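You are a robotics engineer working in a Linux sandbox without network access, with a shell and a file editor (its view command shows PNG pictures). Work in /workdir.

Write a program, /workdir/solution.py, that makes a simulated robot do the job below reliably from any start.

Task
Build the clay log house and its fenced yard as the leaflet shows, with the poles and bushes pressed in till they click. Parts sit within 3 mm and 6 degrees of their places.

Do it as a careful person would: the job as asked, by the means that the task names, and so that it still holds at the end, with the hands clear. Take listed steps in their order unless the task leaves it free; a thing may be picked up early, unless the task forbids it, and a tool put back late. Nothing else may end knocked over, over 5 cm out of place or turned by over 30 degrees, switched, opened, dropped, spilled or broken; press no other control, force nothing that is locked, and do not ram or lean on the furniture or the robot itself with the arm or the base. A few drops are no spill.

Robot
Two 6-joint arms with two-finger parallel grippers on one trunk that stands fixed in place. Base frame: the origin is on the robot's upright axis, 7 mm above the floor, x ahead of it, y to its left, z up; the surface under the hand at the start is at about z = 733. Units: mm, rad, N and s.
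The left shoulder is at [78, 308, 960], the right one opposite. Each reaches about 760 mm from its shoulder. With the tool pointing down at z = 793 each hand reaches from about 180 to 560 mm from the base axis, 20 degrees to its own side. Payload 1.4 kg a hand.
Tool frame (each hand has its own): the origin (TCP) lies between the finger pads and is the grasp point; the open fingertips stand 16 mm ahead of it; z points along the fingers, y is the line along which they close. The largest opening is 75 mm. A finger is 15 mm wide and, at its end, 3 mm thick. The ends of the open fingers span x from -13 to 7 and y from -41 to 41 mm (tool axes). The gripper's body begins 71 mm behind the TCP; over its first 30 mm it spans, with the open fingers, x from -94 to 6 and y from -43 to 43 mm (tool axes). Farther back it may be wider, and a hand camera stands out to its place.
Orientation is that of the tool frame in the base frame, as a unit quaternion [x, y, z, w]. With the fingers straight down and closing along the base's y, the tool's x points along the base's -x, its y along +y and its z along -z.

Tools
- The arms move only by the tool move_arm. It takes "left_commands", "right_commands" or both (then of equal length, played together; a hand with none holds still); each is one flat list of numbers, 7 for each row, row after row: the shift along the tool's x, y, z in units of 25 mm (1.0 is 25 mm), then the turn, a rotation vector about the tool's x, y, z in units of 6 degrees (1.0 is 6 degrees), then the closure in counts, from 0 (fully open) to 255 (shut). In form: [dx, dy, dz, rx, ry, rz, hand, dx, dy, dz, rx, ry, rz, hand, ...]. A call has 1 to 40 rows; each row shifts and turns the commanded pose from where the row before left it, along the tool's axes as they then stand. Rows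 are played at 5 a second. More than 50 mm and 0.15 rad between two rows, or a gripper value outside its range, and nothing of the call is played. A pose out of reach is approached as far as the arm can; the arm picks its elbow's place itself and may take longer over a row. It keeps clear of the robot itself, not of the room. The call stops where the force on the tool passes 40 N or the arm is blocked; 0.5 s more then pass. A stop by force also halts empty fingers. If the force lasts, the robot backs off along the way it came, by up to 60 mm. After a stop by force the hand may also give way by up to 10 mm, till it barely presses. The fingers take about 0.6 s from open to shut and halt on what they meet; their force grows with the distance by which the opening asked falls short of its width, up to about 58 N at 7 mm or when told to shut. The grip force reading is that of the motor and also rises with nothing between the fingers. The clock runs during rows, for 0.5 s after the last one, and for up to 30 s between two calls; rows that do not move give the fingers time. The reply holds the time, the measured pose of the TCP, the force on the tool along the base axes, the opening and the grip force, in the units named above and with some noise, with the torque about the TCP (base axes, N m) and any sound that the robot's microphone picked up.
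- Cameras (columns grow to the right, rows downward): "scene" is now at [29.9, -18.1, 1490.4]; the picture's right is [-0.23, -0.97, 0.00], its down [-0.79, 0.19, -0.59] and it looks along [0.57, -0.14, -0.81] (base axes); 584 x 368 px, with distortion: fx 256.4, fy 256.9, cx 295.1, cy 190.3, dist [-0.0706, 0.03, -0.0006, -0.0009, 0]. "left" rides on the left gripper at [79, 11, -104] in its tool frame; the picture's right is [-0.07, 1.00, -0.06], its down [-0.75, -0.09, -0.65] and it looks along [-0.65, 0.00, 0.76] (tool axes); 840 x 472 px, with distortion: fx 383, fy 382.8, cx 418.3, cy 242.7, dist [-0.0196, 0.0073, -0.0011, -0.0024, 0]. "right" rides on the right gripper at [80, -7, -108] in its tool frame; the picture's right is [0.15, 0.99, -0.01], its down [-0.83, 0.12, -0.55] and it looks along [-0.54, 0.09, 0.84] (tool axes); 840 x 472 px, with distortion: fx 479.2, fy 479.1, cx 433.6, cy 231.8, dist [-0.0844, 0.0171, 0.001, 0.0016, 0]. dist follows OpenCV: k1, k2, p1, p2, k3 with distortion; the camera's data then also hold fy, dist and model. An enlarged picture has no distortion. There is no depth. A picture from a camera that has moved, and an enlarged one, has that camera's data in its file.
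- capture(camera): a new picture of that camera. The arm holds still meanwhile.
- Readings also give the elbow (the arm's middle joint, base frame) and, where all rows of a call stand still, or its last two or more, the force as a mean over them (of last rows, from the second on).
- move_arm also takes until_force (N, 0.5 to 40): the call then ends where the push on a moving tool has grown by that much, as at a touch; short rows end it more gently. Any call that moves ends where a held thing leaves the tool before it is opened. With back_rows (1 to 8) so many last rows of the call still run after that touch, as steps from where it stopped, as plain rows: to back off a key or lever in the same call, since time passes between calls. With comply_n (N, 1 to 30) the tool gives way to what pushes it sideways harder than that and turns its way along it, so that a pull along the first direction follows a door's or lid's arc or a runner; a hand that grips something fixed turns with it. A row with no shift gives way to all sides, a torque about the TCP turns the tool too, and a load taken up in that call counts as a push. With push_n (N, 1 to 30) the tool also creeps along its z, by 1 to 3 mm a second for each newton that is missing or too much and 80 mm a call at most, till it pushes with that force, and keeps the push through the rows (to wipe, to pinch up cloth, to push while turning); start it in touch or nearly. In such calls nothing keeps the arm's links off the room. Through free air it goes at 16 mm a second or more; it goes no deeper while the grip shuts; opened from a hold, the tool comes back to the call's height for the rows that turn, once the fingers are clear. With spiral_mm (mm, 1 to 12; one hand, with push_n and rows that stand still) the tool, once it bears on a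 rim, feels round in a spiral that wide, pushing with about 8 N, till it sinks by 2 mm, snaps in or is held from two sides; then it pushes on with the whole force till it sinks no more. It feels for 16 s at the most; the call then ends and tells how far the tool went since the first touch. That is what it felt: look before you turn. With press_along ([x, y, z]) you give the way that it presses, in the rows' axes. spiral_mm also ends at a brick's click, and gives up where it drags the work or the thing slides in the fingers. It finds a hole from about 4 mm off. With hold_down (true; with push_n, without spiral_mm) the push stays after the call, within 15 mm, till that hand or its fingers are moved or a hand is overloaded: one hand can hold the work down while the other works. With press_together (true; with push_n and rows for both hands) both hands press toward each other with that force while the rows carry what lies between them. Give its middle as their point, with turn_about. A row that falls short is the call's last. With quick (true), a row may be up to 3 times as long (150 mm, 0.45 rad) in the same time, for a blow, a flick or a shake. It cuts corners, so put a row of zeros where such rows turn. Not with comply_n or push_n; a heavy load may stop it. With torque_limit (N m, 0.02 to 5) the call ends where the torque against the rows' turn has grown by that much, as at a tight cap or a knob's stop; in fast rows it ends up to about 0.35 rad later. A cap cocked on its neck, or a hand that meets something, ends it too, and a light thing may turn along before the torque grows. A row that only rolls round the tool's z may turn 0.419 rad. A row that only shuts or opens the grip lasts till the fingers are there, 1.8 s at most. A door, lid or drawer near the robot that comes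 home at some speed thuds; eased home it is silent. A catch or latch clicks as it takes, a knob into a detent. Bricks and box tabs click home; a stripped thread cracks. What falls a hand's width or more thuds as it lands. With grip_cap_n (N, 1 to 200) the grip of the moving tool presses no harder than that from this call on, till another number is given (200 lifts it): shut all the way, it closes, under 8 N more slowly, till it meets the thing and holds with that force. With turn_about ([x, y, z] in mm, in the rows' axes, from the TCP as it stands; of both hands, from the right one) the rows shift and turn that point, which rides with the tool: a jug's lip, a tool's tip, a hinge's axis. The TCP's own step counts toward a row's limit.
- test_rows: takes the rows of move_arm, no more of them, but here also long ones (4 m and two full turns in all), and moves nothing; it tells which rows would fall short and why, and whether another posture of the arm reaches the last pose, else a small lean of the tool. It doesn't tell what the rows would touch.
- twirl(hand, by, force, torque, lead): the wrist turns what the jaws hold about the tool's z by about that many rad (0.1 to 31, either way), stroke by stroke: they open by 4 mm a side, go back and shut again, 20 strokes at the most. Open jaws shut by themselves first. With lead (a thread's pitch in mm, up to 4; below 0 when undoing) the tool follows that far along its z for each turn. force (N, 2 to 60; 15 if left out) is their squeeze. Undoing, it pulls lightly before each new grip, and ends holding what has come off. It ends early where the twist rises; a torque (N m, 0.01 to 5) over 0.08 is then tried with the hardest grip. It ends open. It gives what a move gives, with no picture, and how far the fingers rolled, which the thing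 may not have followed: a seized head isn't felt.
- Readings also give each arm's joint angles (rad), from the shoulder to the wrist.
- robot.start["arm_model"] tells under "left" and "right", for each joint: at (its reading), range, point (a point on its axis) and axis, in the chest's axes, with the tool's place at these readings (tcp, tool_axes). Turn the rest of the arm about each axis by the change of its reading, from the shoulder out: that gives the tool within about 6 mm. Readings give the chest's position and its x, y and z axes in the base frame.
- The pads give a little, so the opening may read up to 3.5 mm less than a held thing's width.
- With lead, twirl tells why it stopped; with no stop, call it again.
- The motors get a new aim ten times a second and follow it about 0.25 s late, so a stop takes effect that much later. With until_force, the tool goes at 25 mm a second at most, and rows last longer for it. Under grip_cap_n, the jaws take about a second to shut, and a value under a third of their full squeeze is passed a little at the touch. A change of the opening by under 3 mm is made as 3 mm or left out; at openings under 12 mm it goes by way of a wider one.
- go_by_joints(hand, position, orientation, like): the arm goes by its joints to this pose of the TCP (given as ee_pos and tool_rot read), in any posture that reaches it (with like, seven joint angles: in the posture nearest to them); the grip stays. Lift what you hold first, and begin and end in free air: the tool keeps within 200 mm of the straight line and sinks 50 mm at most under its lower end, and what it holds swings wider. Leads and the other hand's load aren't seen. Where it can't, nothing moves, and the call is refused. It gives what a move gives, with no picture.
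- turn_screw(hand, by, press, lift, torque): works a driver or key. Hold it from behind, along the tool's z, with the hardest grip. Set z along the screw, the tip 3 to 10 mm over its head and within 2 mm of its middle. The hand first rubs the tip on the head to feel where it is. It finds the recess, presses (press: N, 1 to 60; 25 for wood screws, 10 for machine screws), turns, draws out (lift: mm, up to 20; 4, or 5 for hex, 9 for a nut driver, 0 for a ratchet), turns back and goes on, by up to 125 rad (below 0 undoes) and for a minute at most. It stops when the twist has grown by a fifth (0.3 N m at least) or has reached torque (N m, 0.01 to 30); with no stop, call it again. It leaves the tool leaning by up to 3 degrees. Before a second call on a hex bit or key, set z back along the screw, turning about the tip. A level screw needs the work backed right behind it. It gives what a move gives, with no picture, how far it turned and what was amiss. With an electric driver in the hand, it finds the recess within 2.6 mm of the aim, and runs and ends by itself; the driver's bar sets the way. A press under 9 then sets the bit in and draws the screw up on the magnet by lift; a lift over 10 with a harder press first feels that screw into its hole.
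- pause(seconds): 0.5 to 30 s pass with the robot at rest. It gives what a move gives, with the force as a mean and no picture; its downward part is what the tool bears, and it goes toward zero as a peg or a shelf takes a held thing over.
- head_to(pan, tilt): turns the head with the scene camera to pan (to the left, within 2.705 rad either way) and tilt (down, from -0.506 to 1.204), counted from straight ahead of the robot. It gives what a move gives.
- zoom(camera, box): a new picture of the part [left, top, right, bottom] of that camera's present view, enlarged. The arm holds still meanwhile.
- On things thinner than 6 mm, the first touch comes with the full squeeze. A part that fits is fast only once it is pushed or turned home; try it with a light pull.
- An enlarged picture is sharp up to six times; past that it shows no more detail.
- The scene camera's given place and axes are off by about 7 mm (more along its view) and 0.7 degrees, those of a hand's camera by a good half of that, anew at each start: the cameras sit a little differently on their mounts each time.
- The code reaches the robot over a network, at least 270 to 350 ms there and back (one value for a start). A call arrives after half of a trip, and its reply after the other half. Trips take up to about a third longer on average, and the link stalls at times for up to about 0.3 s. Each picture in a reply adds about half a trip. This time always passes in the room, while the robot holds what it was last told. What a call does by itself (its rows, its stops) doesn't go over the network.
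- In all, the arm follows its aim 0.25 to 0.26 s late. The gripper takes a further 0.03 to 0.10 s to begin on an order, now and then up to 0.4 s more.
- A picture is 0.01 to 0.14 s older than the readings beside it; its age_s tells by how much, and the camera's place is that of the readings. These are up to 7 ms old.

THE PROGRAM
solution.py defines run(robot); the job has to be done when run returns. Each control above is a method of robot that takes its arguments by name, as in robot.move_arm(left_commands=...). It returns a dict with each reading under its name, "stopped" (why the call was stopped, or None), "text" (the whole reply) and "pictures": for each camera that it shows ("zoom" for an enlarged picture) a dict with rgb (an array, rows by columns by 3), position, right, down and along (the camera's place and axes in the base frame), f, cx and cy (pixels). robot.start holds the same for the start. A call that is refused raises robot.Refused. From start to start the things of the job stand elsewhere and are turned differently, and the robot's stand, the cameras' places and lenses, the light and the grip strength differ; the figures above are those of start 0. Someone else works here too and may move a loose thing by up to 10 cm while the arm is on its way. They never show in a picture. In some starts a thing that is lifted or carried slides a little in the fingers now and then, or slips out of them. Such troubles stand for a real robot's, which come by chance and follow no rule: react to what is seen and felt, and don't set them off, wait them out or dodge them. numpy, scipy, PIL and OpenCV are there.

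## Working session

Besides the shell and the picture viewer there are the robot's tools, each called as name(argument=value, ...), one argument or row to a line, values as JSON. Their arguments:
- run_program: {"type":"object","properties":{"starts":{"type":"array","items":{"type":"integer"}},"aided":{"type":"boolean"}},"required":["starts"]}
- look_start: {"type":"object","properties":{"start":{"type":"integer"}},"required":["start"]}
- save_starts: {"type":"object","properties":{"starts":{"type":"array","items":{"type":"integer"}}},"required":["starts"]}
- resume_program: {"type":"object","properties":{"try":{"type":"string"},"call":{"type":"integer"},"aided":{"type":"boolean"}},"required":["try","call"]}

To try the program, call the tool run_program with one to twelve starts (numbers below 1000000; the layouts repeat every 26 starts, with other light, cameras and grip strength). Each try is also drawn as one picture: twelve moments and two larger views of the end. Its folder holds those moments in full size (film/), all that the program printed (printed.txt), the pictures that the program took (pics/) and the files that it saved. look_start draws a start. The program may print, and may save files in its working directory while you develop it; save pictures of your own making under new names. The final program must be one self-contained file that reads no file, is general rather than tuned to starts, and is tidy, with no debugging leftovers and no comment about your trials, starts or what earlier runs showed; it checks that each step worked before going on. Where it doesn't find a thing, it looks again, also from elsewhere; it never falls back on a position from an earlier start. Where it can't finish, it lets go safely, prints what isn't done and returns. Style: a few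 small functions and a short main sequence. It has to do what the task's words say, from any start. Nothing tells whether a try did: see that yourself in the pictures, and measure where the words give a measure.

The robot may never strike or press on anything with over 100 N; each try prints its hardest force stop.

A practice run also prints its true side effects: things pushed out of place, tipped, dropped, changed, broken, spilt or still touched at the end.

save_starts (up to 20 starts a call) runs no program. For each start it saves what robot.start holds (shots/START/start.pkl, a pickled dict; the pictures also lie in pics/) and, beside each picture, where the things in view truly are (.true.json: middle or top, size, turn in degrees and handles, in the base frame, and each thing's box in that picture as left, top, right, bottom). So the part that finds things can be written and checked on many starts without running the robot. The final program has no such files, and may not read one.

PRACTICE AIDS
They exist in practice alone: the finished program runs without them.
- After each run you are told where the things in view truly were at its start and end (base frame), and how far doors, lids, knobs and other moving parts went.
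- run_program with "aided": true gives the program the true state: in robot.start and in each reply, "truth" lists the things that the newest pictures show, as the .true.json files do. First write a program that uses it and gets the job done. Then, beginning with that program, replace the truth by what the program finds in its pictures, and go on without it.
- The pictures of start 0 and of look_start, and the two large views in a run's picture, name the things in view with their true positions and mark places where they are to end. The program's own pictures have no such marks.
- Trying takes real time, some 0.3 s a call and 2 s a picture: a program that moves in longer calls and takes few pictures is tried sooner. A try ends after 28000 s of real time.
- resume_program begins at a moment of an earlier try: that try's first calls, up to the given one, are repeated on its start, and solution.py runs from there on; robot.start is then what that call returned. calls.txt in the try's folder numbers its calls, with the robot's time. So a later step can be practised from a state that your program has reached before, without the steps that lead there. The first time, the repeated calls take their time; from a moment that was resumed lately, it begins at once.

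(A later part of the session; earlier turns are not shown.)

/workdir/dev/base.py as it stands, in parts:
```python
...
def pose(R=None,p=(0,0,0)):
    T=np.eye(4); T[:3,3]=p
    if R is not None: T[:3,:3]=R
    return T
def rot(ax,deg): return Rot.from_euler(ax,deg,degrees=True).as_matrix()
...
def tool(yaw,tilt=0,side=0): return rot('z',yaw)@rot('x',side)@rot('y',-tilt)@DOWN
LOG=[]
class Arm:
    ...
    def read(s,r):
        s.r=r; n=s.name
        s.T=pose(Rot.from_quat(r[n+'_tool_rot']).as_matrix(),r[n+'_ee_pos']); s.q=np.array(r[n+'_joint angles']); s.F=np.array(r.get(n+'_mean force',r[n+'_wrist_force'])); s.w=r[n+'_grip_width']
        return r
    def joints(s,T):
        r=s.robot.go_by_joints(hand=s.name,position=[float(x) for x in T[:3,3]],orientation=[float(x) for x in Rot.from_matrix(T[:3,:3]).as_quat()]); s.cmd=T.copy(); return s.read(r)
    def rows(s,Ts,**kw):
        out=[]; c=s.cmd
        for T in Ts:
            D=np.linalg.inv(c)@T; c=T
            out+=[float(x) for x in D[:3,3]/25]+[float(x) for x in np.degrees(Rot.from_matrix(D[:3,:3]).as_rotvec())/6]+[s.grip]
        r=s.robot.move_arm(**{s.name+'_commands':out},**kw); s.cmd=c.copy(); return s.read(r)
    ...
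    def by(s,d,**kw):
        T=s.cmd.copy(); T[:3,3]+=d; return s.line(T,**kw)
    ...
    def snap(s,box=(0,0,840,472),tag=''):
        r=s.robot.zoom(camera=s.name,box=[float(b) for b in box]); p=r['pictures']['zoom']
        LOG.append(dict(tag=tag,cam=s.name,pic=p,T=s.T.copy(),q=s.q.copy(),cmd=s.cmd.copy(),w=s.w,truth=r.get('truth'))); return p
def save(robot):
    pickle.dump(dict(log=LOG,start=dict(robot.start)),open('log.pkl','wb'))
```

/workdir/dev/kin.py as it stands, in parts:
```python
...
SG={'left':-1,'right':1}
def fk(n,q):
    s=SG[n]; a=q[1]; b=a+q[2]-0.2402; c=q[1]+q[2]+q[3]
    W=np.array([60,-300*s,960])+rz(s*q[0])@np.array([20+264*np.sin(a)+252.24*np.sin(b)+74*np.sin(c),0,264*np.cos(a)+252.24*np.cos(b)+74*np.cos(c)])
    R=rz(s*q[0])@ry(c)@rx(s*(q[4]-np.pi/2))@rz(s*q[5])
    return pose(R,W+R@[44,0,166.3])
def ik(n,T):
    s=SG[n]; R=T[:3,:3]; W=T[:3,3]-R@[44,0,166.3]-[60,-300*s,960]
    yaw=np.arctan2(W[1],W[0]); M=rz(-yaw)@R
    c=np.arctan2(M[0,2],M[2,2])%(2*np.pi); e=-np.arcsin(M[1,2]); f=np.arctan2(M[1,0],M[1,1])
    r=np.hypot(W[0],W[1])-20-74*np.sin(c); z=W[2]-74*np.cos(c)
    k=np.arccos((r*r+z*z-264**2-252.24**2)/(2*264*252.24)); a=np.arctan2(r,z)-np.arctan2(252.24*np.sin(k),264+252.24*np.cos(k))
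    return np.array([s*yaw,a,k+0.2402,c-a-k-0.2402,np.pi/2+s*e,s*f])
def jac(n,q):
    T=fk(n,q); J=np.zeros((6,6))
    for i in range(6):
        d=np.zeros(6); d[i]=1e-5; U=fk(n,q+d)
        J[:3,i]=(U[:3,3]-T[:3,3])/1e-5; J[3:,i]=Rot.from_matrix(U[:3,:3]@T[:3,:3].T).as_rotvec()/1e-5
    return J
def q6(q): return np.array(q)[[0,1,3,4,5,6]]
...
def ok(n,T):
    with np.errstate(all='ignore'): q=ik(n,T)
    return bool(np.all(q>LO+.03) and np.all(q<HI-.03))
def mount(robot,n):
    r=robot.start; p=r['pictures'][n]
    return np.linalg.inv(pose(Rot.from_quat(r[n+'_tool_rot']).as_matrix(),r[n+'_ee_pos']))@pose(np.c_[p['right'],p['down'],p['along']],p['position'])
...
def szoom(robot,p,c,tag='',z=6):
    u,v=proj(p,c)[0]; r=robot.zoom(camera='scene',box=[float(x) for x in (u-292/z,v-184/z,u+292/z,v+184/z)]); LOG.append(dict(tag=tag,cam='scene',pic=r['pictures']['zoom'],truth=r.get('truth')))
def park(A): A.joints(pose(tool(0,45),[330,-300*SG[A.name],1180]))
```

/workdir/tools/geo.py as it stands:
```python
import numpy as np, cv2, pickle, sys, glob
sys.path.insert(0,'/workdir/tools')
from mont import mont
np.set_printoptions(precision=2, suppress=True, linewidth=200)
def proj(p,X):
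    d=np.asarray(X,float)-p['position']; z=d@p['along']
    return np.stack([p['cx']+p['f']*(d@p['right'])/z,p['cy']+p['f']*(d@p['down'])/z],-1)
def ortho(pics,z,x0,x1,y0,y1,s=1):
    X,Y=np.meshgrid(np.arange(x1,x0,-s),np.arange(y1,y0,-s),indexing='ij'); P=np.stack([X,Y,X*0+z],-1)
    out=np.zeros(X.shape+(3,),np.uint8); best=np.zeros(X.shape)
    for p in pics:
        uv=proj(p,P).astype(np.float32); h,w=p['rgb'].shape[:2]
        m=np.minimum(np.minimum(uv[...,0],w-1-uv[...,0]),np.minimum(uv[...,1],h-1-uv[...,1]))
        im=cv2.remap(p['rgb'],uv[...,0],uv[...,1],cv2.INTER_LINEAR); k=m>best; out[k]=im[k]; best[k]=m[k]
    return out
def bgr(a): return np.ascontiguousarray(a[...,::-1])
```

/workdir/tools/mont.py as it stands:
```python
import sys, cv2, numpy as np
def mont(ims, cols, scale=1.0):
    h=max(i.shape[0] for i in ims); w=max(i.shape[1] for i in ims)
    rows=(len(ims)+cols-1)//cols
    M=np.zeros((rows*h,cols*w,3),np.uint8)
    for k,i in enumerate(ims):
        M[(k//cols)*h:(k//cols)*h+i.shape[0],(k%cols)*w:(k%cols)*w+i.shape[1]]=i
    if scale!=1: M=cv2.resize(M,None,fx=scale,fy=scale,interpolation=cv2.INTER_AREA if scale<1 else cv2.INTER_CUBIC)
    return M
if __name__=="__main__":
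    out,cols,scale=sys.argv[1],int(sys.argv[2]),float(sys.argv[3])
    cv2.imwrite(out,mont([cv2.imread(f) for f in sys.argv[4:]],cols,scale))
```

```bash
cd /workdir; cat >> tools/geo.py <<'EOF'
import json, os
def loadpics(d):
    out=[]
    for f in sorted(glob.glob(d+'/pics/*.png'),key=lambda f:(int(os.path.basename(f).split('_')[0]),f)):
        p={k:(np.array(v) if isinstance(v,list) else v) for k,v in json.load(open(f[:-3]+'json')).items()}; p['rgb']=bgr(cv2.imread(f)); p['file']=os.path.basename(f); out.append(p)
    return out
def plane(p,T,hx,hy,s):
    X,Y=np.meshgrid(np.arange(-hx,hx+s/2,s),np.arange(-hy,hy+s/2,s)); P=np.stack([X,Y,X*0],-1)@T[:3,:3].T+T[:3,3]
    uv=proj(p,P).astype(np.float32); return cv2.remap(p['rgb'],uv[...,0],uv[...,1],cv2.INTER_CUBIC)
EOF
python3 - <<'EOF'
import sys; sys.path.insert(0,'tools')
from geo import *
exec(open('dev/base.py').read())
ims=[]
for s,c,yaw in ((9,[496,-29,778],-110),(17,[519,15,769],-84)):
    P=loadpics(f'runs/012_start{s}'); print([p['file'] for p in P[:9]])
    p=P[4]
    ims.append(bgr(plane(p,pose(rot('z',yaw),np.array(c)-[0,0,39-18]),115,115,0.3)))
cv2.imwrite('v/a.png',mont(ims,2,1))
EOF
```

```text
['000_left.png', '000_right.png', '000_scene.png', '004_scene.png', '005_zoom.png', '006_zoom.png', '007_zoom.png', '012_zoom.png', '016_zoom.png']
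['000_left.png', '000_right.png', '000_scene.png', '004_scene.png', '005_zoom.png', '006_zoom.png', '007_zoom.png', '012_zoom.png', '016_zoom.png']
```

View /workdir/v/a.png

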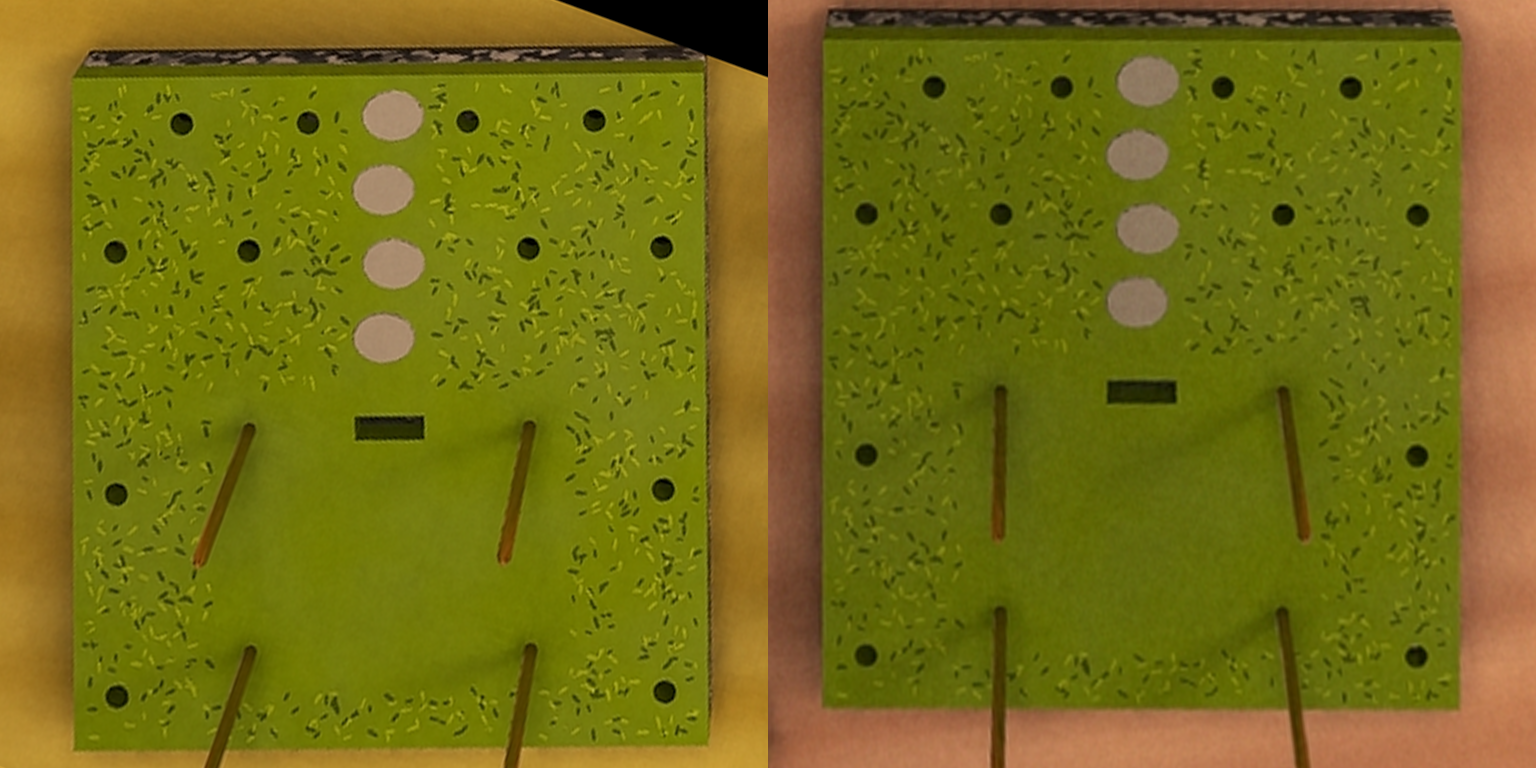

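```bash
cd /workdir; cat > dev/reg0.py <<'EOF'
import sys; sys.path.insert(0,'/workdir/tools')
from geo import *
exec(open('/workdir/dev/base.py').read()); _p=proj; exec(open('/workdir/dev/kin.py').read()); proj=_p
from scipy.optimize import least_squares
HOLES=np.array([[s*x,y,0] for s in (-1,1) for x,y in ((62,-86),(24,-86),(82,-48),(42,-48),(82,24),(82,84))],float)
def camT(p):
    u,_,v=np.linalg.svd(np.c_[p['right'],p['down'],p['along']]); return pose(u@v,p['position'])
def Kof(p): return np.array([[p['f'],0,p['cx']],[0,p['f'],p['cy']],[0,0,1.]])
S=0.4
def warp(p,C,half):   # C: lawn->camera
    H=Kof(p)@C[:3][:,[0,1,3]]@np.array([[S,0,-half],[0,S,-half],[0,0,1]]); n=int(2*half/S)+1
    return cv2.warpPerspective(p['rgb'],H,(n,n),flags=cv2.INTER_LINEAR|cv2.WARP_INVERSE_MAP),H
def tex(im):
    f=im.astype(np.float32); g=np.log(f[...,0]+f[...,1]+20)
    m=((f[...,1]>0.85*f[...,0])&(f[...,1]>1.5*f[...,2])).astype(np.float32)
    t=cv2.GaussianBlur(g,(0,0),0.8)-cv2.GaussianBlur(g,(0,0),3)
    return np.clip(t,-.15,.15)
def pnp(p,X,uv,C):
    ok_,r,t=cv2.solvePnP(X,uv,Kof(p),None,cv2.Rodrigues(C[:3,:3])[0],C[:3,3].copy().reshape(3,1),True)
    return pose(cv2.Rodrigues(r)[0],t.ravel())
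def pr(p,C,X):
    Y=(X@C[:3,:3].T+C[:3,3])@Kof(p).T; return Y[:,:2]/Y[:,2:]
def lawnmap(p,T):
    C=np.linalg.inv(camT(p))@T
    tm=np.ones((29,29),np.float32); cv2.circle(tm,(14*16,14*16),int(8.4*16),0,-1,cv2.LINE_AA,4); tm=cv2.GaussianBlur(tm,(0,0),1)
    for rad in (45,6,3):
        im,H=warp(p,C,120); g=im[...,1].astype(np.float32); g=np.clip(g/cv2.medianBlur(im[...,1],51).clip(1),.45,.9).astype(np.float32); sc=cv2.matchTemplate(g,tm,cv2.TM_CCOEFF_NORMED); uv=[]
        for h in HOLES:
            c=np.round((h[:2]+120)/S-14).astype(int); w=sc[c[1]-rad:c[1]+rad+1,c[0]-rad:c[0]+rad+1]; uv.append(peak(w)+c-rad+14)
        uv=cv2.perspectiveTransform(np.array([uv],float),H)[0]; C=pnp(p,HOLES,uv,C)
    print('holes res',np.abs(pr(p,C,HOLES)-uv).max())
    return tex(warp(p,C,100)[0]),C
def peak(w):
    j,i=np.unravel_index(w[1:-1,1:-1].argmax(),(w.shape[0]-2,w.shape[1]-2)); j+=1;i+=1
    f=lambda a,b,c:np.clip((a-c)/(2*min(a-2*b+c,-1e-6)),-1,1)
    return np.array([i+f(*w[j,i-1:i+2]),j+f(*w[j-1:j+2,i])])
def register(p,C,ref):
    for rad,tol in ((120,12),(12,2),(4,1)):
        im,H=warp(p,C,150); t=tex(im); X=[];U=[]; h=16
        for j in range(22,480,24):
            for i in range(34,470,24):
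                a=ref[j-h:j+h+1,i-h:i+h+1]
                if a.std()<.015: continue
                w=cv2.matchTemplate(t[j+125-h-rad:j+125+h+rad+1,i+125-h-rad:i+125+h+rad+1],a,cv2.TM_CCOEFF_NORMED)
                if w.max()>0.55: X.append([i*S-100,j*S-100,0]); U.append(peak(w)+[i+125-rad,j+125-rad])
        if len(X)<8: return None,0,0
        X=np.array(X); uv=cv2.perspectiveTransform(np.array([U]),H)[0]
        _,k=cv2.findHomography(X[:,:2]/S,np.array(U),cv2.RANSAC,min(tol,4),maxIters=5000); k=k.ravel()>0
        if k.sum()<8: return None,0,0
        C=pnp(p,X[k],uv[k],C)
    return C,k.sum(),np.sqrt(np.mean((pr(p,C,X[k])-uv[k])**2))
if __name__=="__main__":
  out={}
  for s,c,yaw in ((9,[496,-29,778],-110),(17,[519,15,769],-84),(19,[507,18,772],-81)):
    P=loadpics(f'runs/012_start{s}'); T=pose(rot('z',yaw),np.array(c)-[0,0,39-18]); ref,C=lawnmap(P[4],T)
    print('scene err',(camT(P[4])@C)[:3,3]-T[:3,3],np.degrees(Rot.from_matrix((camT(P[4])@C@np.linalg.inv(T))[:3,:3]).as_rotvec()))
    class rb: start=pickle.load(open(f'shots/{s}/start.pkl','rb'))
    for k,p in enumerate(P[7:]):
        n='right' if k<38 else 'left'; M=mount(rb,n); Tt=camT(p)@np.linalg.inv(M); q=ik(n,Tt)
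        t0=time.time(); C,m,e=register(p,np.linalg.inv(camT(p))@T,ref)
        if C is None: print(s,k,'fail'); continue
        Tr=T@np.linalg.inv(C)@np.linalg.inv(M); D=np.linalg.inv(Tt)@Tr
        out.setdefault((s,n),[]).append((q,C,M,T,m))
        if s==9 and (k<8 or 26<=k<38): print(k,q,m,round(e,2),Tr[:3,3]-Tt[:3,3],np.degrees(Rot.from_matrix(D[:3,:3]).as_rotvec()),np.degrees(ik(n,Tr)-q),round(time.time()-t0,2))
  pickle.dump(out,open('dev/cal.pkl','wb'))
EOF
python3 dev/reg0.py
```

```text
holes res 0.035835473046489597
scene err [ 7.16 -4.42 -0.05] [-0.26 -0.86 -0.46]
0 [ 0.64  0.93  0.83  1.25  1.7  -0.64] 228 0.15 [-0.17  5.28 -4.67] [ 0.96  0.29 -2.04] [ 0.95  0.28  0.8  -1.29  1.07 -1.14] 0.85
1 [0.45 0.36 1.94 0.34 1.37 0.08] 242 0.12 [ 1.73  3.94 -2.16] [ 0.69 -0.42 -2.41] [ 1.01  0.46 -0.14 -0.88  1.2  -1.44] 0.69
2 [0.78 0.05 2.11 0.46 1.83 0.42] 235 0.09 [ 3.49  1.57 -1.69] [ 0.37 -1.05 -2.09] [ 0.45  0.54  0.21 -1.49  0.98 -1.91] 0.7
3 [0.5  0.35 1.66 0.75 1.59 0.34] 258 0.1 [ 3.01  3.26 -2.54] [ 0.55 -1.01 -2.22] [ 0.81  0.45  0.06 -1.27  1.16 -1.49] 0.71
4 [0.41 0.76 1.15 1.03 1.4  0.52] 234 0.12 [ 2.91  3.54 -4.51] [ 0.61 -1.09 -2.38] [ 0.8   0.59 -0.25 -1.13  1.22 -1.48] 0.69
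5 [ 0.69  0.68  1.19  1.1   1.73 -1.38] 243 0.12 [-2.    2.49 -4.49] [ 0.36  1.   -1.88] [ 0.8  -0.32  1.93 -1.65  1.19 -1.1 ] 0.72
6 [ 0.49  0.73  1.02  1.21  1.44 -1.28] 236 0.13 [-1.18  3.85 -3.31] [ 0.44  1.08 -2.05] [ 0.97 -0.45  1.69 -1.49  1.33 -1.07] 0.7
7 [0.88 0.47 1.61 0.81 2.07 0.59] 251 0.1 [ 3.85  1.42 -3.03] [ 0.41 -1.34 -1.97] [ 0.32  0.52  0.4  -1.78  1.15 -2.12] 0.7
26 [0.55 1.17 0.36 1.51 1.57 0.02] 236 0.13 [ 3.45  4.95 -4.53] [ 0.92 -0.58 -2.04] [ 0.74   nan   nan   nan  1.   -1.31] 0.69
27 [0.55 1.11 0.55 1.43 1.57 0.02] 251 0.13 [ 3.35  3.51 -5.79] [ 1.01 -0.46 -1.95] [ 0.63  1.44 -1.53 -0.35  1.05 -1.32] 0.69
28 [0.56 1.04 0.67 1.37 1.57 0.03] 250 0.12 [ 3.25  3.3  -5.75] [ 1.   -0.48 -1.96] [ 0.62  1.04 -0.72 -0.78  1.05 -1.34] 0.69
29 [0.56 1.06 0.56 1.41 1.57 0.03] 243 0.13 [ 3.26  4.65 -4.51] [ 0.91 -0.62 -2.03] [ 0.73  1.3  -1.51 -0.39  1.01 -1.32] 0.66
30 [0.56 1.12 0.45 1.47 1.57 0.04] 243 0.14 [ 3.8   3.73 -4.84] [ 0.94 -0.6  -1.95] [ 0.6   1.88 -2.63  0.18  1.02 -1.36] 0.68
31 [0.56 1.1  0.56 1.42 1.57 0.04] 248 0.13 [ 1.79  5.57 -6.06] [ 0.98 -0.47 -2.17] [ 0.93  1.27 -1.14 -0.57  1.05 -1.25] 0.68
32 [0.55 1.05 0.65 1.38 1.57 0.03] 249 0.13 [ 1.8   5.83 -5.4 ] [ 0.97 -0.48 -2.21] [ 0.96  1.16 -1.03 -0.59  1.04 -1.25] 0.68
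33 [0.56 1.05 0.58 1.4  1.57 0.03] 241 0.12 [ 3.21  4.33 -4.6 ] [ 0.94 -0.59 -2.02] [ 0.71  1.19 -1.26 -0.5   1.03 -1.32] 0.69
34 [0.56 1.08 0.5  1.46 1.57 0.03] 239 0.12 [ 3.77  4.   -4.67] [ 0.94 -0.6  -1.98] [ 0.64  1.59 -2.06 -0.11  1.01 -1.35] 0.7
35 [0.56 1.08 0.55 1.43 1.57 0.03] 245 0.13 [ 3.22  4.18 -5.19] [ 0.97 -0.53 -2.  ] [ 0.7   1.4  -1.57 -0.33  1.04 -1.31] 0.69
36 [0.56 1.08 0.61 1.38 1.57 0.03] 242 0.13 [ 2.86  3.94 -5.58] [ 0.97 -0.48 -2.01] [ 0.7   1.2  -1.09 -0.57  1.03 -1.32] 0.76
37 [0.56 1.08 0.58 1.4  1.57 0.03] 244 0.13 [ 3.3   3.98 -5.06] [ 0.97 -0.54 -1.99] [ 0.67  1.34 -1.48 -0.37  1.03 -1.33] 0.69
holes res 0.051772470469472864
scene err [-6.55  2.56  5.51] [-0.08  0.33  0.09]
holes res 0.061311919919916136
scene err [ 3.21  5.91 10.11] [-0.31  0.11  0.63]<string>:15: RuntimeWarning: invalid value encountered in arccos
```

```bash
cd /workdir; cat > dev/cal0.py <<'EOF'
from reg0 import *
D=pickle.load(open('/workdir/dev/cal.pkl','rb'))
def tw(v): return pose(Rot.from_rotvec(v[3:]).as_matrix(),v[:3])
def pot(n,q):
    a=q[1]; b=a+q[2]-0.2402; c=q[1]+q[2]+q[3]; T=fk(n,q)
    z1=264*np.cos(a); z2=z1+252*np.cos(b); z3=z2+74*np.cos(c)
    return 9.81e-3*(1.47*z1/2+0.98*(z1+z2)/2+0.47*(z2+z3)/2+0.4*z3+0.75*((T@[-38,0,-95,1])[2]-960))
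def grav(n,q): return np.array([(pot(n,q+np.eye(6)[i]*1e-5)-pot(n,q))/1e-5 for i in range(6)])
for key,L in D.items():
  n=key[1]; L=L[:26]; G=np.array([grav(n,l[0]) for l in L])
  for mode in (0,1,2):
    def res(x,pri=True):
        out=[]
        for (q,C,M,T,m),g in zip(L,G):
            dq=np.radians(x[:6]-(mode>=1)*x[16:22]*g-(mode>=2)*x[22:28]*np.tanh(g/0.03))
            E=np.linalg.inv(fk(n,q+dq))@(T@tw(np.r_[x[12:15],0,0,np.radians(x[15])]))@np.linalg.inv(M@tw(np.r_[x[6:9],np.radians(x[9:12])])@C)
            out.append(np.r_[E[:3,3]/0.5,np.degrees(Rot.from_matrix(E[:3,:3]).as_rotvec())/0.1])
        if not pri: return np.array(out)*[.5,.5,.5,.1,.1,.1]
        return np.r_[np.ravel(out),x[:6]/3,x[6:9]/4,x[9:12]/.4,x[12:16]/.4,x[16:]/1]
    s=least_squares(res,np.zeros(28)); x=s.x
    print(key,mode,'rms',res(x,False).std(0),'off',x[:6],'mnt',x[6:12],'c',x[17:22],'b',x[23:])
EOF
cd dev; python3 cal0.py
```

```text
(9, 'right') 0 rms [0.83 0.6  0.84 0.07 0.07 0.15] off [ 0.61 -0.22  0.8  -0.97  1.35 -1.47] mnt [ 1.82  0.49  4.79 -0.19  0.28  0.11] c [0. 0. 0. 0. 0.] b [0. 0. 0. 0. 0.]
(9, 'right') 1 rms [0.79 0.61 0.75 0.07 0.07 0.15] off [ 0.62 -0.82  1.15 -0.9   1.35 -1.48] mnt [ 1.81 -0.02  5.23 -0.19  0.28  0.12] c [ 0.04 -0.07  0.38 -0.01  0.98] b [0. 0. 0. 0. 0.]
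(9, 'right') 2 rms [0.76 0.6  0.75 0.07 0.07 0.14] off [ 0.62 -0.74  1.09 -0.83  1.35 -1.47] mnt [ 1.81 -0.03  5.21 -0.19  0.28  0.12] c [ 0.04 -0.08  0.37  0.39 -0.01] b [-0.08  0.12 -0.07 -0.06  0.22]
(9, 'left') 0 rms [1.43 1.2  1.22 0.1  0.14 0.21] off [ 0.94  1.31 -1.56  2.15  4.08 -2.07] mnt [ 1.85  0.73  4.21 -0.09  0.11  0.07] c [0. 0. 0. 0. 0.] b [0. 0. 0. 0. 0.]
(9, 'left') 1 rms [1.27 1.19 1.1  0.1  0.15 0.21] off [ 0.92  1.57  2.58  2.    4.07 -2.15] mnt [ 1.8   0.78  4.18 -0.09  0.09  0.05] c [-0.02 -0.8   0.72 -0.62 -0.38] b [0. 0. 0. 0. 0.]
(9, 'left') 2 rms [1.25 1.17 1.1  0.1  0.14 0.22] off [ 0.92  1.46  2.6   0.92  4.08 -2.12] mnt [ 1.75  0.84  4.11 -0.08  0.09  0.05] c [-0.02 -0.84  0.62 -0.64 -0.02] b [ 0.16  0.29  1.08  0.   -0.15]
(17, 'right') 0 rms [0.73 0.54 0.68 0.09 0.09 0.13] off [ 0.34 -0.05  0.52 -0.47  1.03 -0.52] mnt [-1.42 -0.27 13.75  0.2  -0.06 -0.02] c [0. 0. 0. 0. 0.] b [0. 0. 0. 0. 0.]
(17, 'right') 1 rms [0.72 0.54 0.62 0.08 0.07 0.13] off [ 0.34 -0.55  1.32 -0.41  1.03 -0.54] mnt [-1.34 -1.04 14.49  0.16 -0.05 -0.01] c [ 0.03 -0.14  0.33  0.59  0.08] b [0. 0. 0. 0. 0.]
(17, 'right') 2 rms [0.73 0.55 0.62 0.07 0.07 0.13] off [ 0.34 -0.49  1.19 -0.37  1.03 -0.54] mnt [-1.34 -1.05 14.5   0.15 -0.05 -0.01] c [ 0.03 -0.15  0.34  0.5  -0.  ] b [-0.05  0.13 -0.04  0.01  0.02]
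(19, 'right') 0 rms [0.87 0.87 1.09 0.1  0.08 0.15] off [ 0.18 -0.13  0.78 -1.72 -0.17 -0.35] mnt [ 1.97 -0.25  2.53 -0.07  0.16  0.07] c [0. 0. 0. 0. 0.] b [0. 0. 0. 0. 0.]
(19, 'right') 1 rms [0.84 0.87 1.   0.1  0.09 0.16] off [ 0.18 -1.    1.85 -1.69 -0.15 -0.37] mnt [ 1.96 -0.69  2.87 -0.05  0.17  0.09] c [ 0.05 -0.16  0.09  0.28 -0.15] b [0. 0. 0. 0. 0.]
(19, 'right') 2 rms [0.84 0.88 1.01 0.1  0.09 0.16] off [ 0.18 -0.89  1.76 -2.05 -0.16 -0.37] mnt [ 1.95 -0.69  2.89 -0.05  0.16  0.08] c [ 0.05 -0.18  0.07  0.08  0.  ] b [-0.1   0.2   0.36  0.03 -0.05]
```

```bash
cd /workdir; cat > dev/e5.py <<'EOF'
def run(robot):
    try: go(robot)
    finally: save(robot)
def go(robot):
    R=Arm(robot,'right'); L=Arm(robot,'left'); rng=np.random.default_rng(0)
    for A in (R,L): park(A)
    t=robot.start['truth'][0]; c=np.array(t['centre']); c[2]=t['foot_top_z'][0]+18
    robot.head_to(pan=0,tilt=1.05)
    p=robot.capture(camera='scene')['pictures']['scene']
    szoom(robot,p,c,'lawn',4.5)
    P=np.array([380,0,1020.]); v=P-p['position']; v/=np.linalg.norm(v); z=np.array([0,1.,0]); z-=v*(v@z)
    for Rm in (np.c_[-v,np.cross(z,-v),z],np.c_[np.cross(v,z),v,z],np.c_[v,np.cross(z,v),z],np.c_[np.cross(-v,z),-v,z]):
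        T=pose(Rm,P); print(ok('right',T),ik('right',T))
        if ok('right',T):
            R.joints(T); szoom(robot,p,P+[0,-100,0],'hand',3); LOG[-1]['T']=R.T; szoom(robot,p,P+[0,-25,0],'hand',8); LOG[-1]['T']=R.T
    for A in (R,L):
        n=A.name; T=pose(tool(SG[n]*20,10),[440,-40*SG[n],c[2]+100]); A.joints(T); A.snap(tag='own')
        q=ik(n,T); dq=np.linalg.solve(jac(n,q),[0,0,-1,0,0,0]); s=np.where(dq>=0,1,-1); print(q,dq*1000)
        for k in range(6):
            A.by(rng.uniform(-10,10,3))
            A.rows([fk(n,q-s*a) for a in (0.03,0.03,0.02,0.012,0.005,0)]); A.snap(tag='dir')
            A.by([0,0,-8],step=2); A.snap(tag='down')
        for k in range(4):
            A.by(rng.uniform(-10,10,3))
            A.rows([fk(n,q-s*a) for a in (0.03,-0.026,0.022,-0.019,0.016,-0.013,0.01,-0.007,0.004,0)]); A.snap(tag='dither')
        park(A)
EOF
cat dev/base.py dev/kin.py dev/e5.py > solution.py
```

```text
(no output)
```

run_program(
  starts=[9],
  aided=true,
)

```text
start 9: the program ran to its end; ended at 122 s after 101 calls; force stops 0; side effects: none; picture: runs/013_start9/film.png
truly, at the start (base frame, mm): log house lawn middle [496.0, -29.0, 778.0], turned -110.0 degrees; lower side wall middle [516.0, 382.0, 762.0], turned 72.0 degrees; lower side wall middle [551.0, 116.0, 757.0], turned -27.0 degrees; doorway wall middle [567.0, 351.0, 762.0], turned -107.0 degrees; plain end wall middle [530.0, 235.0, 762.0], turned 72.0 degrees; window wall middle [626.0, 347.0, 757.0], turned 72.0 degrees; window wall middle [585.0, 217.0, 757.0], turned 72.0 degrees; log gable middle [682.0, 329.0, 776.0], turned 72.0 degrees; log gable middle [640.0, 199.0, 776.0], turned 72.0 degrees; plank door middle [401.0, -400.0, 761.0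], turned 65.0 degrees; ridge beam middle [215.0, -134.0, 744.0], turned 124.0 degrees; roof half middle [536.0, -259.0, 783.0], turned 81.0 degrees; roof half middle [466.0, -387.0, 783.0], turned 63.0 degrees; long fence middle [481.0, -224.0, 764.0], turned 65.0 degrees; long fence middle [438.0, -320.0, 764.0], turned 65.0 degrees; short fence middle [439.0, -187.0, 764.0], turned 65.0 degrees
truly, at the end (base frame, mm): log house lawn middle [496.0, -29.0, 778.0], turned -110.0 degrees; lower side wall middle [516.0, 382.0, 762.0], turned 72.0 degrees; lower side wall middle [551.0, 116.0, 757.0], turned -27.0 degrees; doorway wall middle [567.0, 351.0, 762.0], turned -107.0 degrees; plain end wall middle [530.0, 235.0, 762.0], turned 72.0 degrees; window wall middle [626.0, 347.0, 757.0], turned 72.0 degrees; window wall middle [585.0, 217.0, 757.0], turned 72.0 degrees; log gable middle [682.0, 329.0, 776.0], turned 72.0 degrees; log gable middle [640.0, 199.0, 776.0], turned 72.0 degrees; plank door middle [401.0, -400.0, 761.0], turned 65.0 degrees; ridge beam middle [215.0, -134.0, 744.0], turned 124.0 degrees; roof half middle [536.0, -259.0, 783.0], turned 81.0 degrees; roof half middle [466.0, -387.0, 783.0], turned 63.0 degrees; long fence middle [481.0, -224.0, 764.0], turned 65.0 degrees; long fence middle [438.0, -320.0, 764.0], turned 65.0 degrees; short fence middle [439.0, -187.0, 764.0], turned 65.0 degrees
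False [ 0.37  0.52  2.24 -1.19  0.37  2.49]
False [ 0.44  0.35  2.49 -1.26  0.44 -2.23]
True [ 0.43  0.15  2.38 -0.96  0.43 -0.66]
True [ 0.36  0.35  2.15 -0.93  0.36  0.91]
[0.59 0.82 1.15 1.01 1.61 0.24] [-0.    0.74  2.69 -3.44 -0.   -0.  ]
[0.59 0.82 1.15 1.01 1.61 0.24] [-0.    0.74  2.69 -3.44 -0.   -0.  ]
```

```bash
cd /workdir/dev; cat > an5.py <<'EOF'
from reg0 import *
d=sorted(glob.glob('/workdir/runs/*'))[-1]
G=pickle.load(open(d+'/log.pkl','rb')); L=G['log']
class rb: start=G['start']
t=rb.start['truth'][0]; T=pose(rot('z',t['yaw']),np.array(t['centre'])-[0,0,21]); ref,C=lawnmap(L[0]['pic'],T)
for l in L:
    if l['tag'] in ('dir','down','dither'):
        p=l['pic']; n=l['cam']; M=mount(rb,n); C,m,e=register(p,np.linalg.inv(camT(p))@T,ref)
        Tr=T@np.linalg.inv(C)@np.linalg.inv(M); D=np.linalg.inv(l['cmd'])@Tr
        print(n,l['tag'],m,Tr[:3,3]-l['cmd'][:3,3],np.degrees(Rot.from_matrix(D[:3,:3]).as_rotvec()),'read',l['T'][:3,3]-l['cmd'][:3,3],np.round((q6(l['q'])-ik(n,l['cmd']))*1000))
ims=[]
for l in L:
    if l['tag']=='hand':
        im=bgr(l['pic']['rgb']); T=l['T']; v=T[:3,3]-l['pic']['position']; ax=0 if abs(v@T[:3,1])>abs(v@T[:3,0]) else 1; st=10 if l['pic']['f']>1500 else 50
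        for a in range(-150,151,st):
            for z in range(-300,51,st):
                X=np.zeros(3); X[ax]=a; X[2]=z; u=proj(l['pic'],T[:3,:3]@X+T[:3,3]); cv2.circle(im,tuple(int(x) for x in u),2 if a or z else 4,(255,255,0) if a<=0 else (255,0,255),-1)
        ims.append(im)
cv2.imwrite('/workdir/v/a.png',mont(ims,2,1.3))
EOF
python3 an5.py
```

```text
holes res 0.035835473046489597
right dir 257 [3.03 5.18 2.27] [ 1.21 -1.55 -2.24] read [0.7 1.1 6.6] [  3. -11.  -8.   8.   7.   3.]
right down 258 [3.5  5.07 3.96] [ 1.18 -1.74 -2.23] read [1.3 1.2 8.1] [  3. -13.  -8.   7.   7.   3.]
right dir 253 [2.87 6.69 1.91] [ 1.32 -1.67 -2.22] read [0.9 2.7 6.2] [  7.  -9. -10.   6.  10.   6.]
right down 257 [3.42 6.7  5.31] [ 1.28 -1.88 -2.23] read [1.  2.6 9. ] [  7. -13. -15.  12.  10.   6.]
right dir 259 [ 1.26  5.2  -3.33] [ 1.48 -1.01 -2.07] read [-0.3  1.3  1.8] [ 7. -2. -5.  3. 10.  8.]
right down 258 [ 2.33  5.73 -0.06] [ 1.37 -1.46 -2.05] read [0.3 1.6 4.1] [ 7. -6. -5.  4. 10.  8.]
right dir 254 [4.7  6.46 1.29] [ 1.38 -1.65 -1.94] read [2.6 2.6 5.6] [  5.   0. -22.  12.  10.  10.]
right down 258 [3.46 5.98 2.03] [ 1.27 -1.29 -2.18] read [1.3 2.  5.9] [  5.   1. -24.  19.   7.   4.]
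right dir 255 [ 3.45  6.45 -0.96] [ 1.34 -1.37 -2.33] read [1.5 2.2 3.2] [  7.   1. -17.   8.   8.   4.]
right down 258 [2.98 6.13 0.28] [ 1.31 -1.51 -2.32] read [0.9 2.3 4.4] [  7.  -5. -10.   5.   8.   4.]
right dir 261 [ 2.62  5.24 -2.58] [ 1.26 -1.08 -2.07] read [0.5 1.2 1.8] [  3.   1. -10.   6.   5.   6.]
right down 255 [4.73 6.71 2.29] [ 1.09 -1.77 -2.04] read [2.4 2.9 6.2] [  5.  -5. -19.   7.   7.   6.]
right dither 259 [ 2.76  3.84 -5.07] [ 0.93 -0.81 -2.25] read [ 0.6  0.1 -0.7] [-0.  5. -5.  1.  0. -1.]
right dither 258 [ 3.72  4.14 -6.22] [ 0.94 -0.7  -2.17] read [ 1.1  0.7 -1.7] [  1.  10. -14.   5.   0.  -1.]
right dither 262 [ 1.97  4.08 -5.04] [ 1.05 -0.41 -2.24] read [-0.7  1.  -0.5] [  3.  10. -15.  13.   1.   1.]
right dither 262 [ 1.91  4.65 -6.44] [ 0.84 -0.61 -2.24] read [-0.3  1.1 -1.8] [ 3.  7. -5.  1. -2.  1.]
left dir 259 [ 5.56  2.48 -0.12] [-4.97  0.42  1.98] read [ 0.5 -0.9  2.6] [ 3. -2. -7.  5.  8.  8.]
left down 258 [6.49 2.13 4.01] [-4.9   0.1   1.97] read [ 1.3 -1.   6.3] [  3.  -8. -14.  11.   8.   6.]
left dir 251 [ 4.93  2.91 -0.75] [-5.1   0.66  2.07] read [ 0.2 -0.3  2. ] [ 3.  0. -8.  8. 10.  6.]
left down 258 [6.08 2.72 2.67] [-5.    0.27  2.06] read [ 1.1 -0.6  5.4] [  3.  -6. -12.  11.  10.   6.]
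left dir 261 [5.75 1.1  2.93] [-4.84  0.09  2.26] read [ 0.6 -2.1  5.5] [  5.  -7. -10.   6.   7.   4.]
left down 260 [5.72 1.52 4.63] [-4.83  0.03  2.26] read [ 0.8 -1.6  6.9] [  5. -10. -10.   9.   8.   4.]
left dir 261 [7.07 1.51 3.62] [-4.92 -0.06  1.97] read [ 2.  -1.5  6.2] [  3.  -6. -14.   8.   8.   6.]
left down 256 [7.8  2.02 6.26] [-4.91 -0.06  2.03] read [ 2.6 -1.2  8.6] [  3.  -6. -22.  18.   8.   4.]
left dir 256 [ 6.14  1.79 -0.46] [-4.98  0.47  1.96] read [ 1.3 -1.4  2.6] [  3.   3. -15.   8.   8.   8.]
left down 253 [6.75 1.63 3.24] [-4.93  0.23  1.96] read [ 1.6 -1.7  5.8] [  3.  -1. -21.  14.   8.   8.]
left dir 258 [ 6.08  1.55 -1.61] [-5.01  0.47  2.15] read [ 1.3 -1.5  1.2] [  5.   5. -14.   6.   8.   6.]
left down 254 [6.68 1.08 3.57] [-4.96  0.21  2.12] read [ 1.7 -1.9  6. ] [  5.  -1. -22.  16.   8.   6.]
left dither 250 [ 5.66  4.19 -4.7 ] [-4.72  1.09  2.46] read [ 0.2  0.4 -2. ] [ 1.  8. -8.  5.  1. -4.]
left dither 257 [ 7.06  3.64 -4.46] [-4.44  0.89  2.29] read [ 1.8  0.4 -1.5] [ -4.   8. -12.   3.  -2.  -4.]
left dither 251 [ 5.13  4.84 -4.48] [-4.64  1.14  2.28] read [-0.7  0.5 -1.3] [ 1.  5. -3.  3.  1. -3.]
left dither 251 [ 6.71  3.91 -6.33] [-4.61  1.14  2.17] read [ 0.8 -0.8 -3.3] [  1.  14. -14.   5.   0.  -1.]
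```

View /workdir/v/a.png

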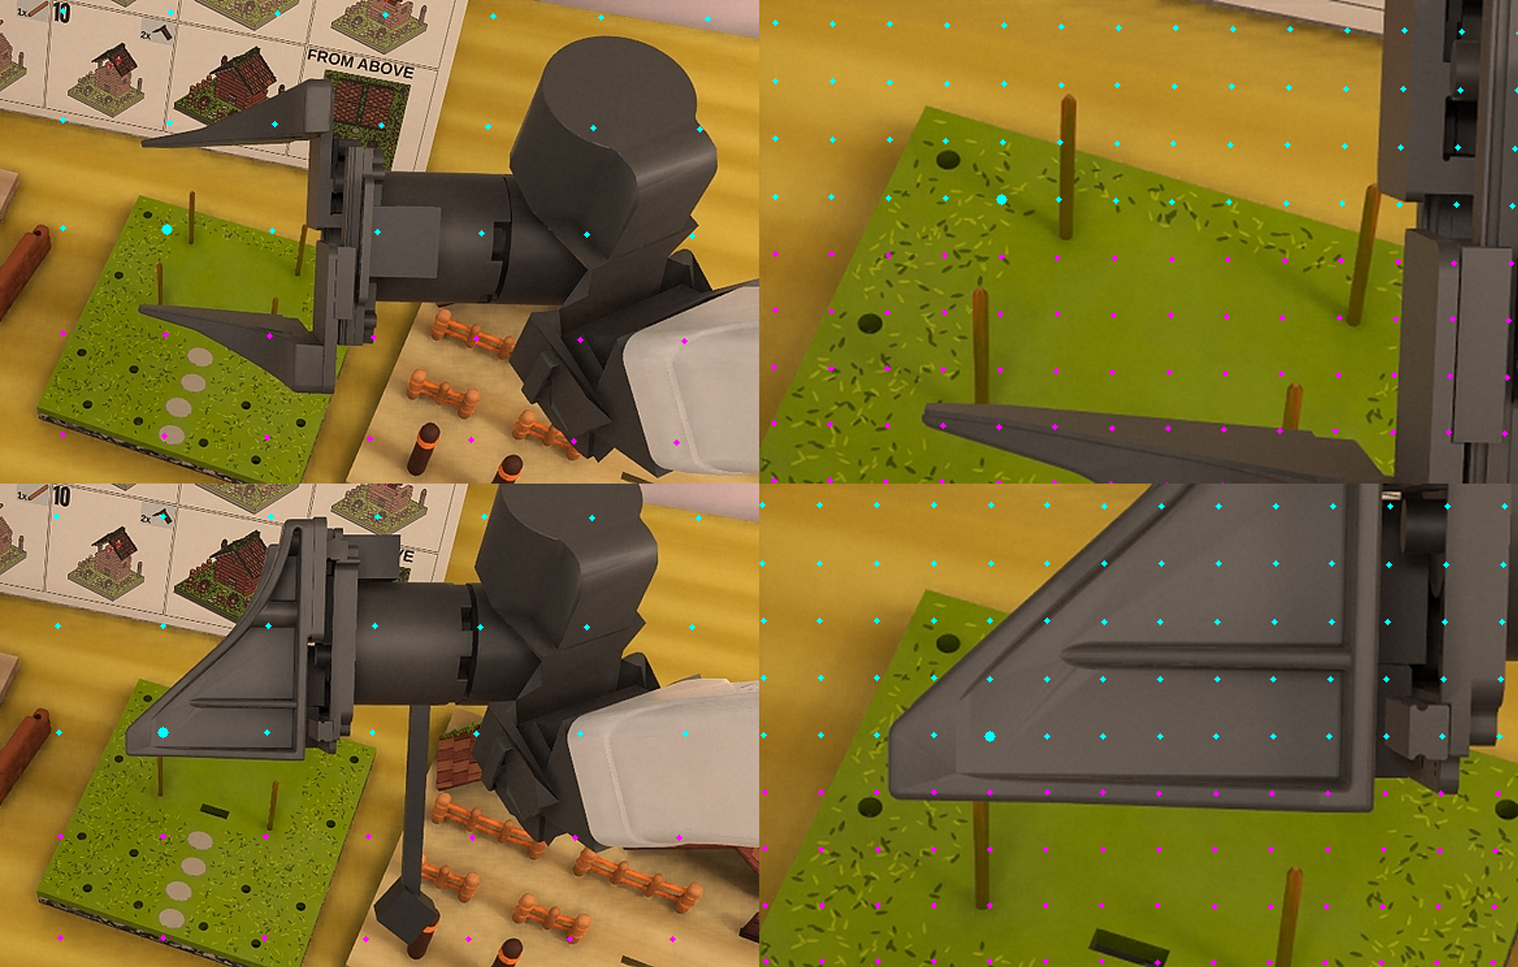

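```bash
cd /workdir; cat > dev/e6.py <<'EOF'
def run(robot):
    A=Arm(robot,'right'); rng=np.random.default_rng(0); n='right'
    T=pose(tool(0,0),[340,-20,860]); A.joints(T)
    q=ik(n,T); dq=np.linalg.solve(jac(n,q),[0,0,-1,0,0,0]); s=np.where(dq>=-1e-6,1,-1); print(q,dq*1000)
    W=np.array([0,0,0,1,1,1])
    for name,mask,seq in (('step50',1,(.05,.05,.05,0)),('step30',1,(.03,.03,.03,0)),('ramp60',1,(.06,.06,.04,.02,0)),('ramp40',1,(.04,.04,.03,.02,.01,0)),('osc',1,(.04,-.03,.02,-.012,0)),('over',1,(.05,.05,.02,-.008,0)),
                          ('wstep50',W,(.05,.05,0)),('wramp',W,(.05,.05,.03,.015,0)),('wosc',W,(.06,-.045,.03,-.02,.01,0))):
        E=[];Q=[]
        for k in range(7):
            if mask is not W:
                q1=q+rng.uniform(-.01,.01,6)
            else:
                q1=np.where(W,q+rng.uniform(-.01,.01,6),q6(A.q))
            A.rows([fk(n,q1-s*a*mask) for a in seq]); E.append(A.T[:3,3]-A.cmd[:3,3]); Q.append((q6(A.q)-q1)*1000)
        p=A.T[:3,3].copy(); A.read(robot.pause(seconds=1))
        print(name,np.mean(E,0),np.std(E,0),np.round(np.mean(Q,0)),np.round(np.std(Q,0),1),'creep',A.T[:3,3]-p)
    for j in (0,1,2,3,4):
        q1=q6(A.q); out=[]; q0=q1.copy()
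        for k in range(12):
            q1[j]+=.003; A.rows([fk(n,q1)]); out.append(round((q6(A.q)-q0)[j]*1000))
        print('joint',j,out)
EOF
cat dev/base.py dev/kin.py dev/e6.py > solution.py
```

```text
(no output)
```

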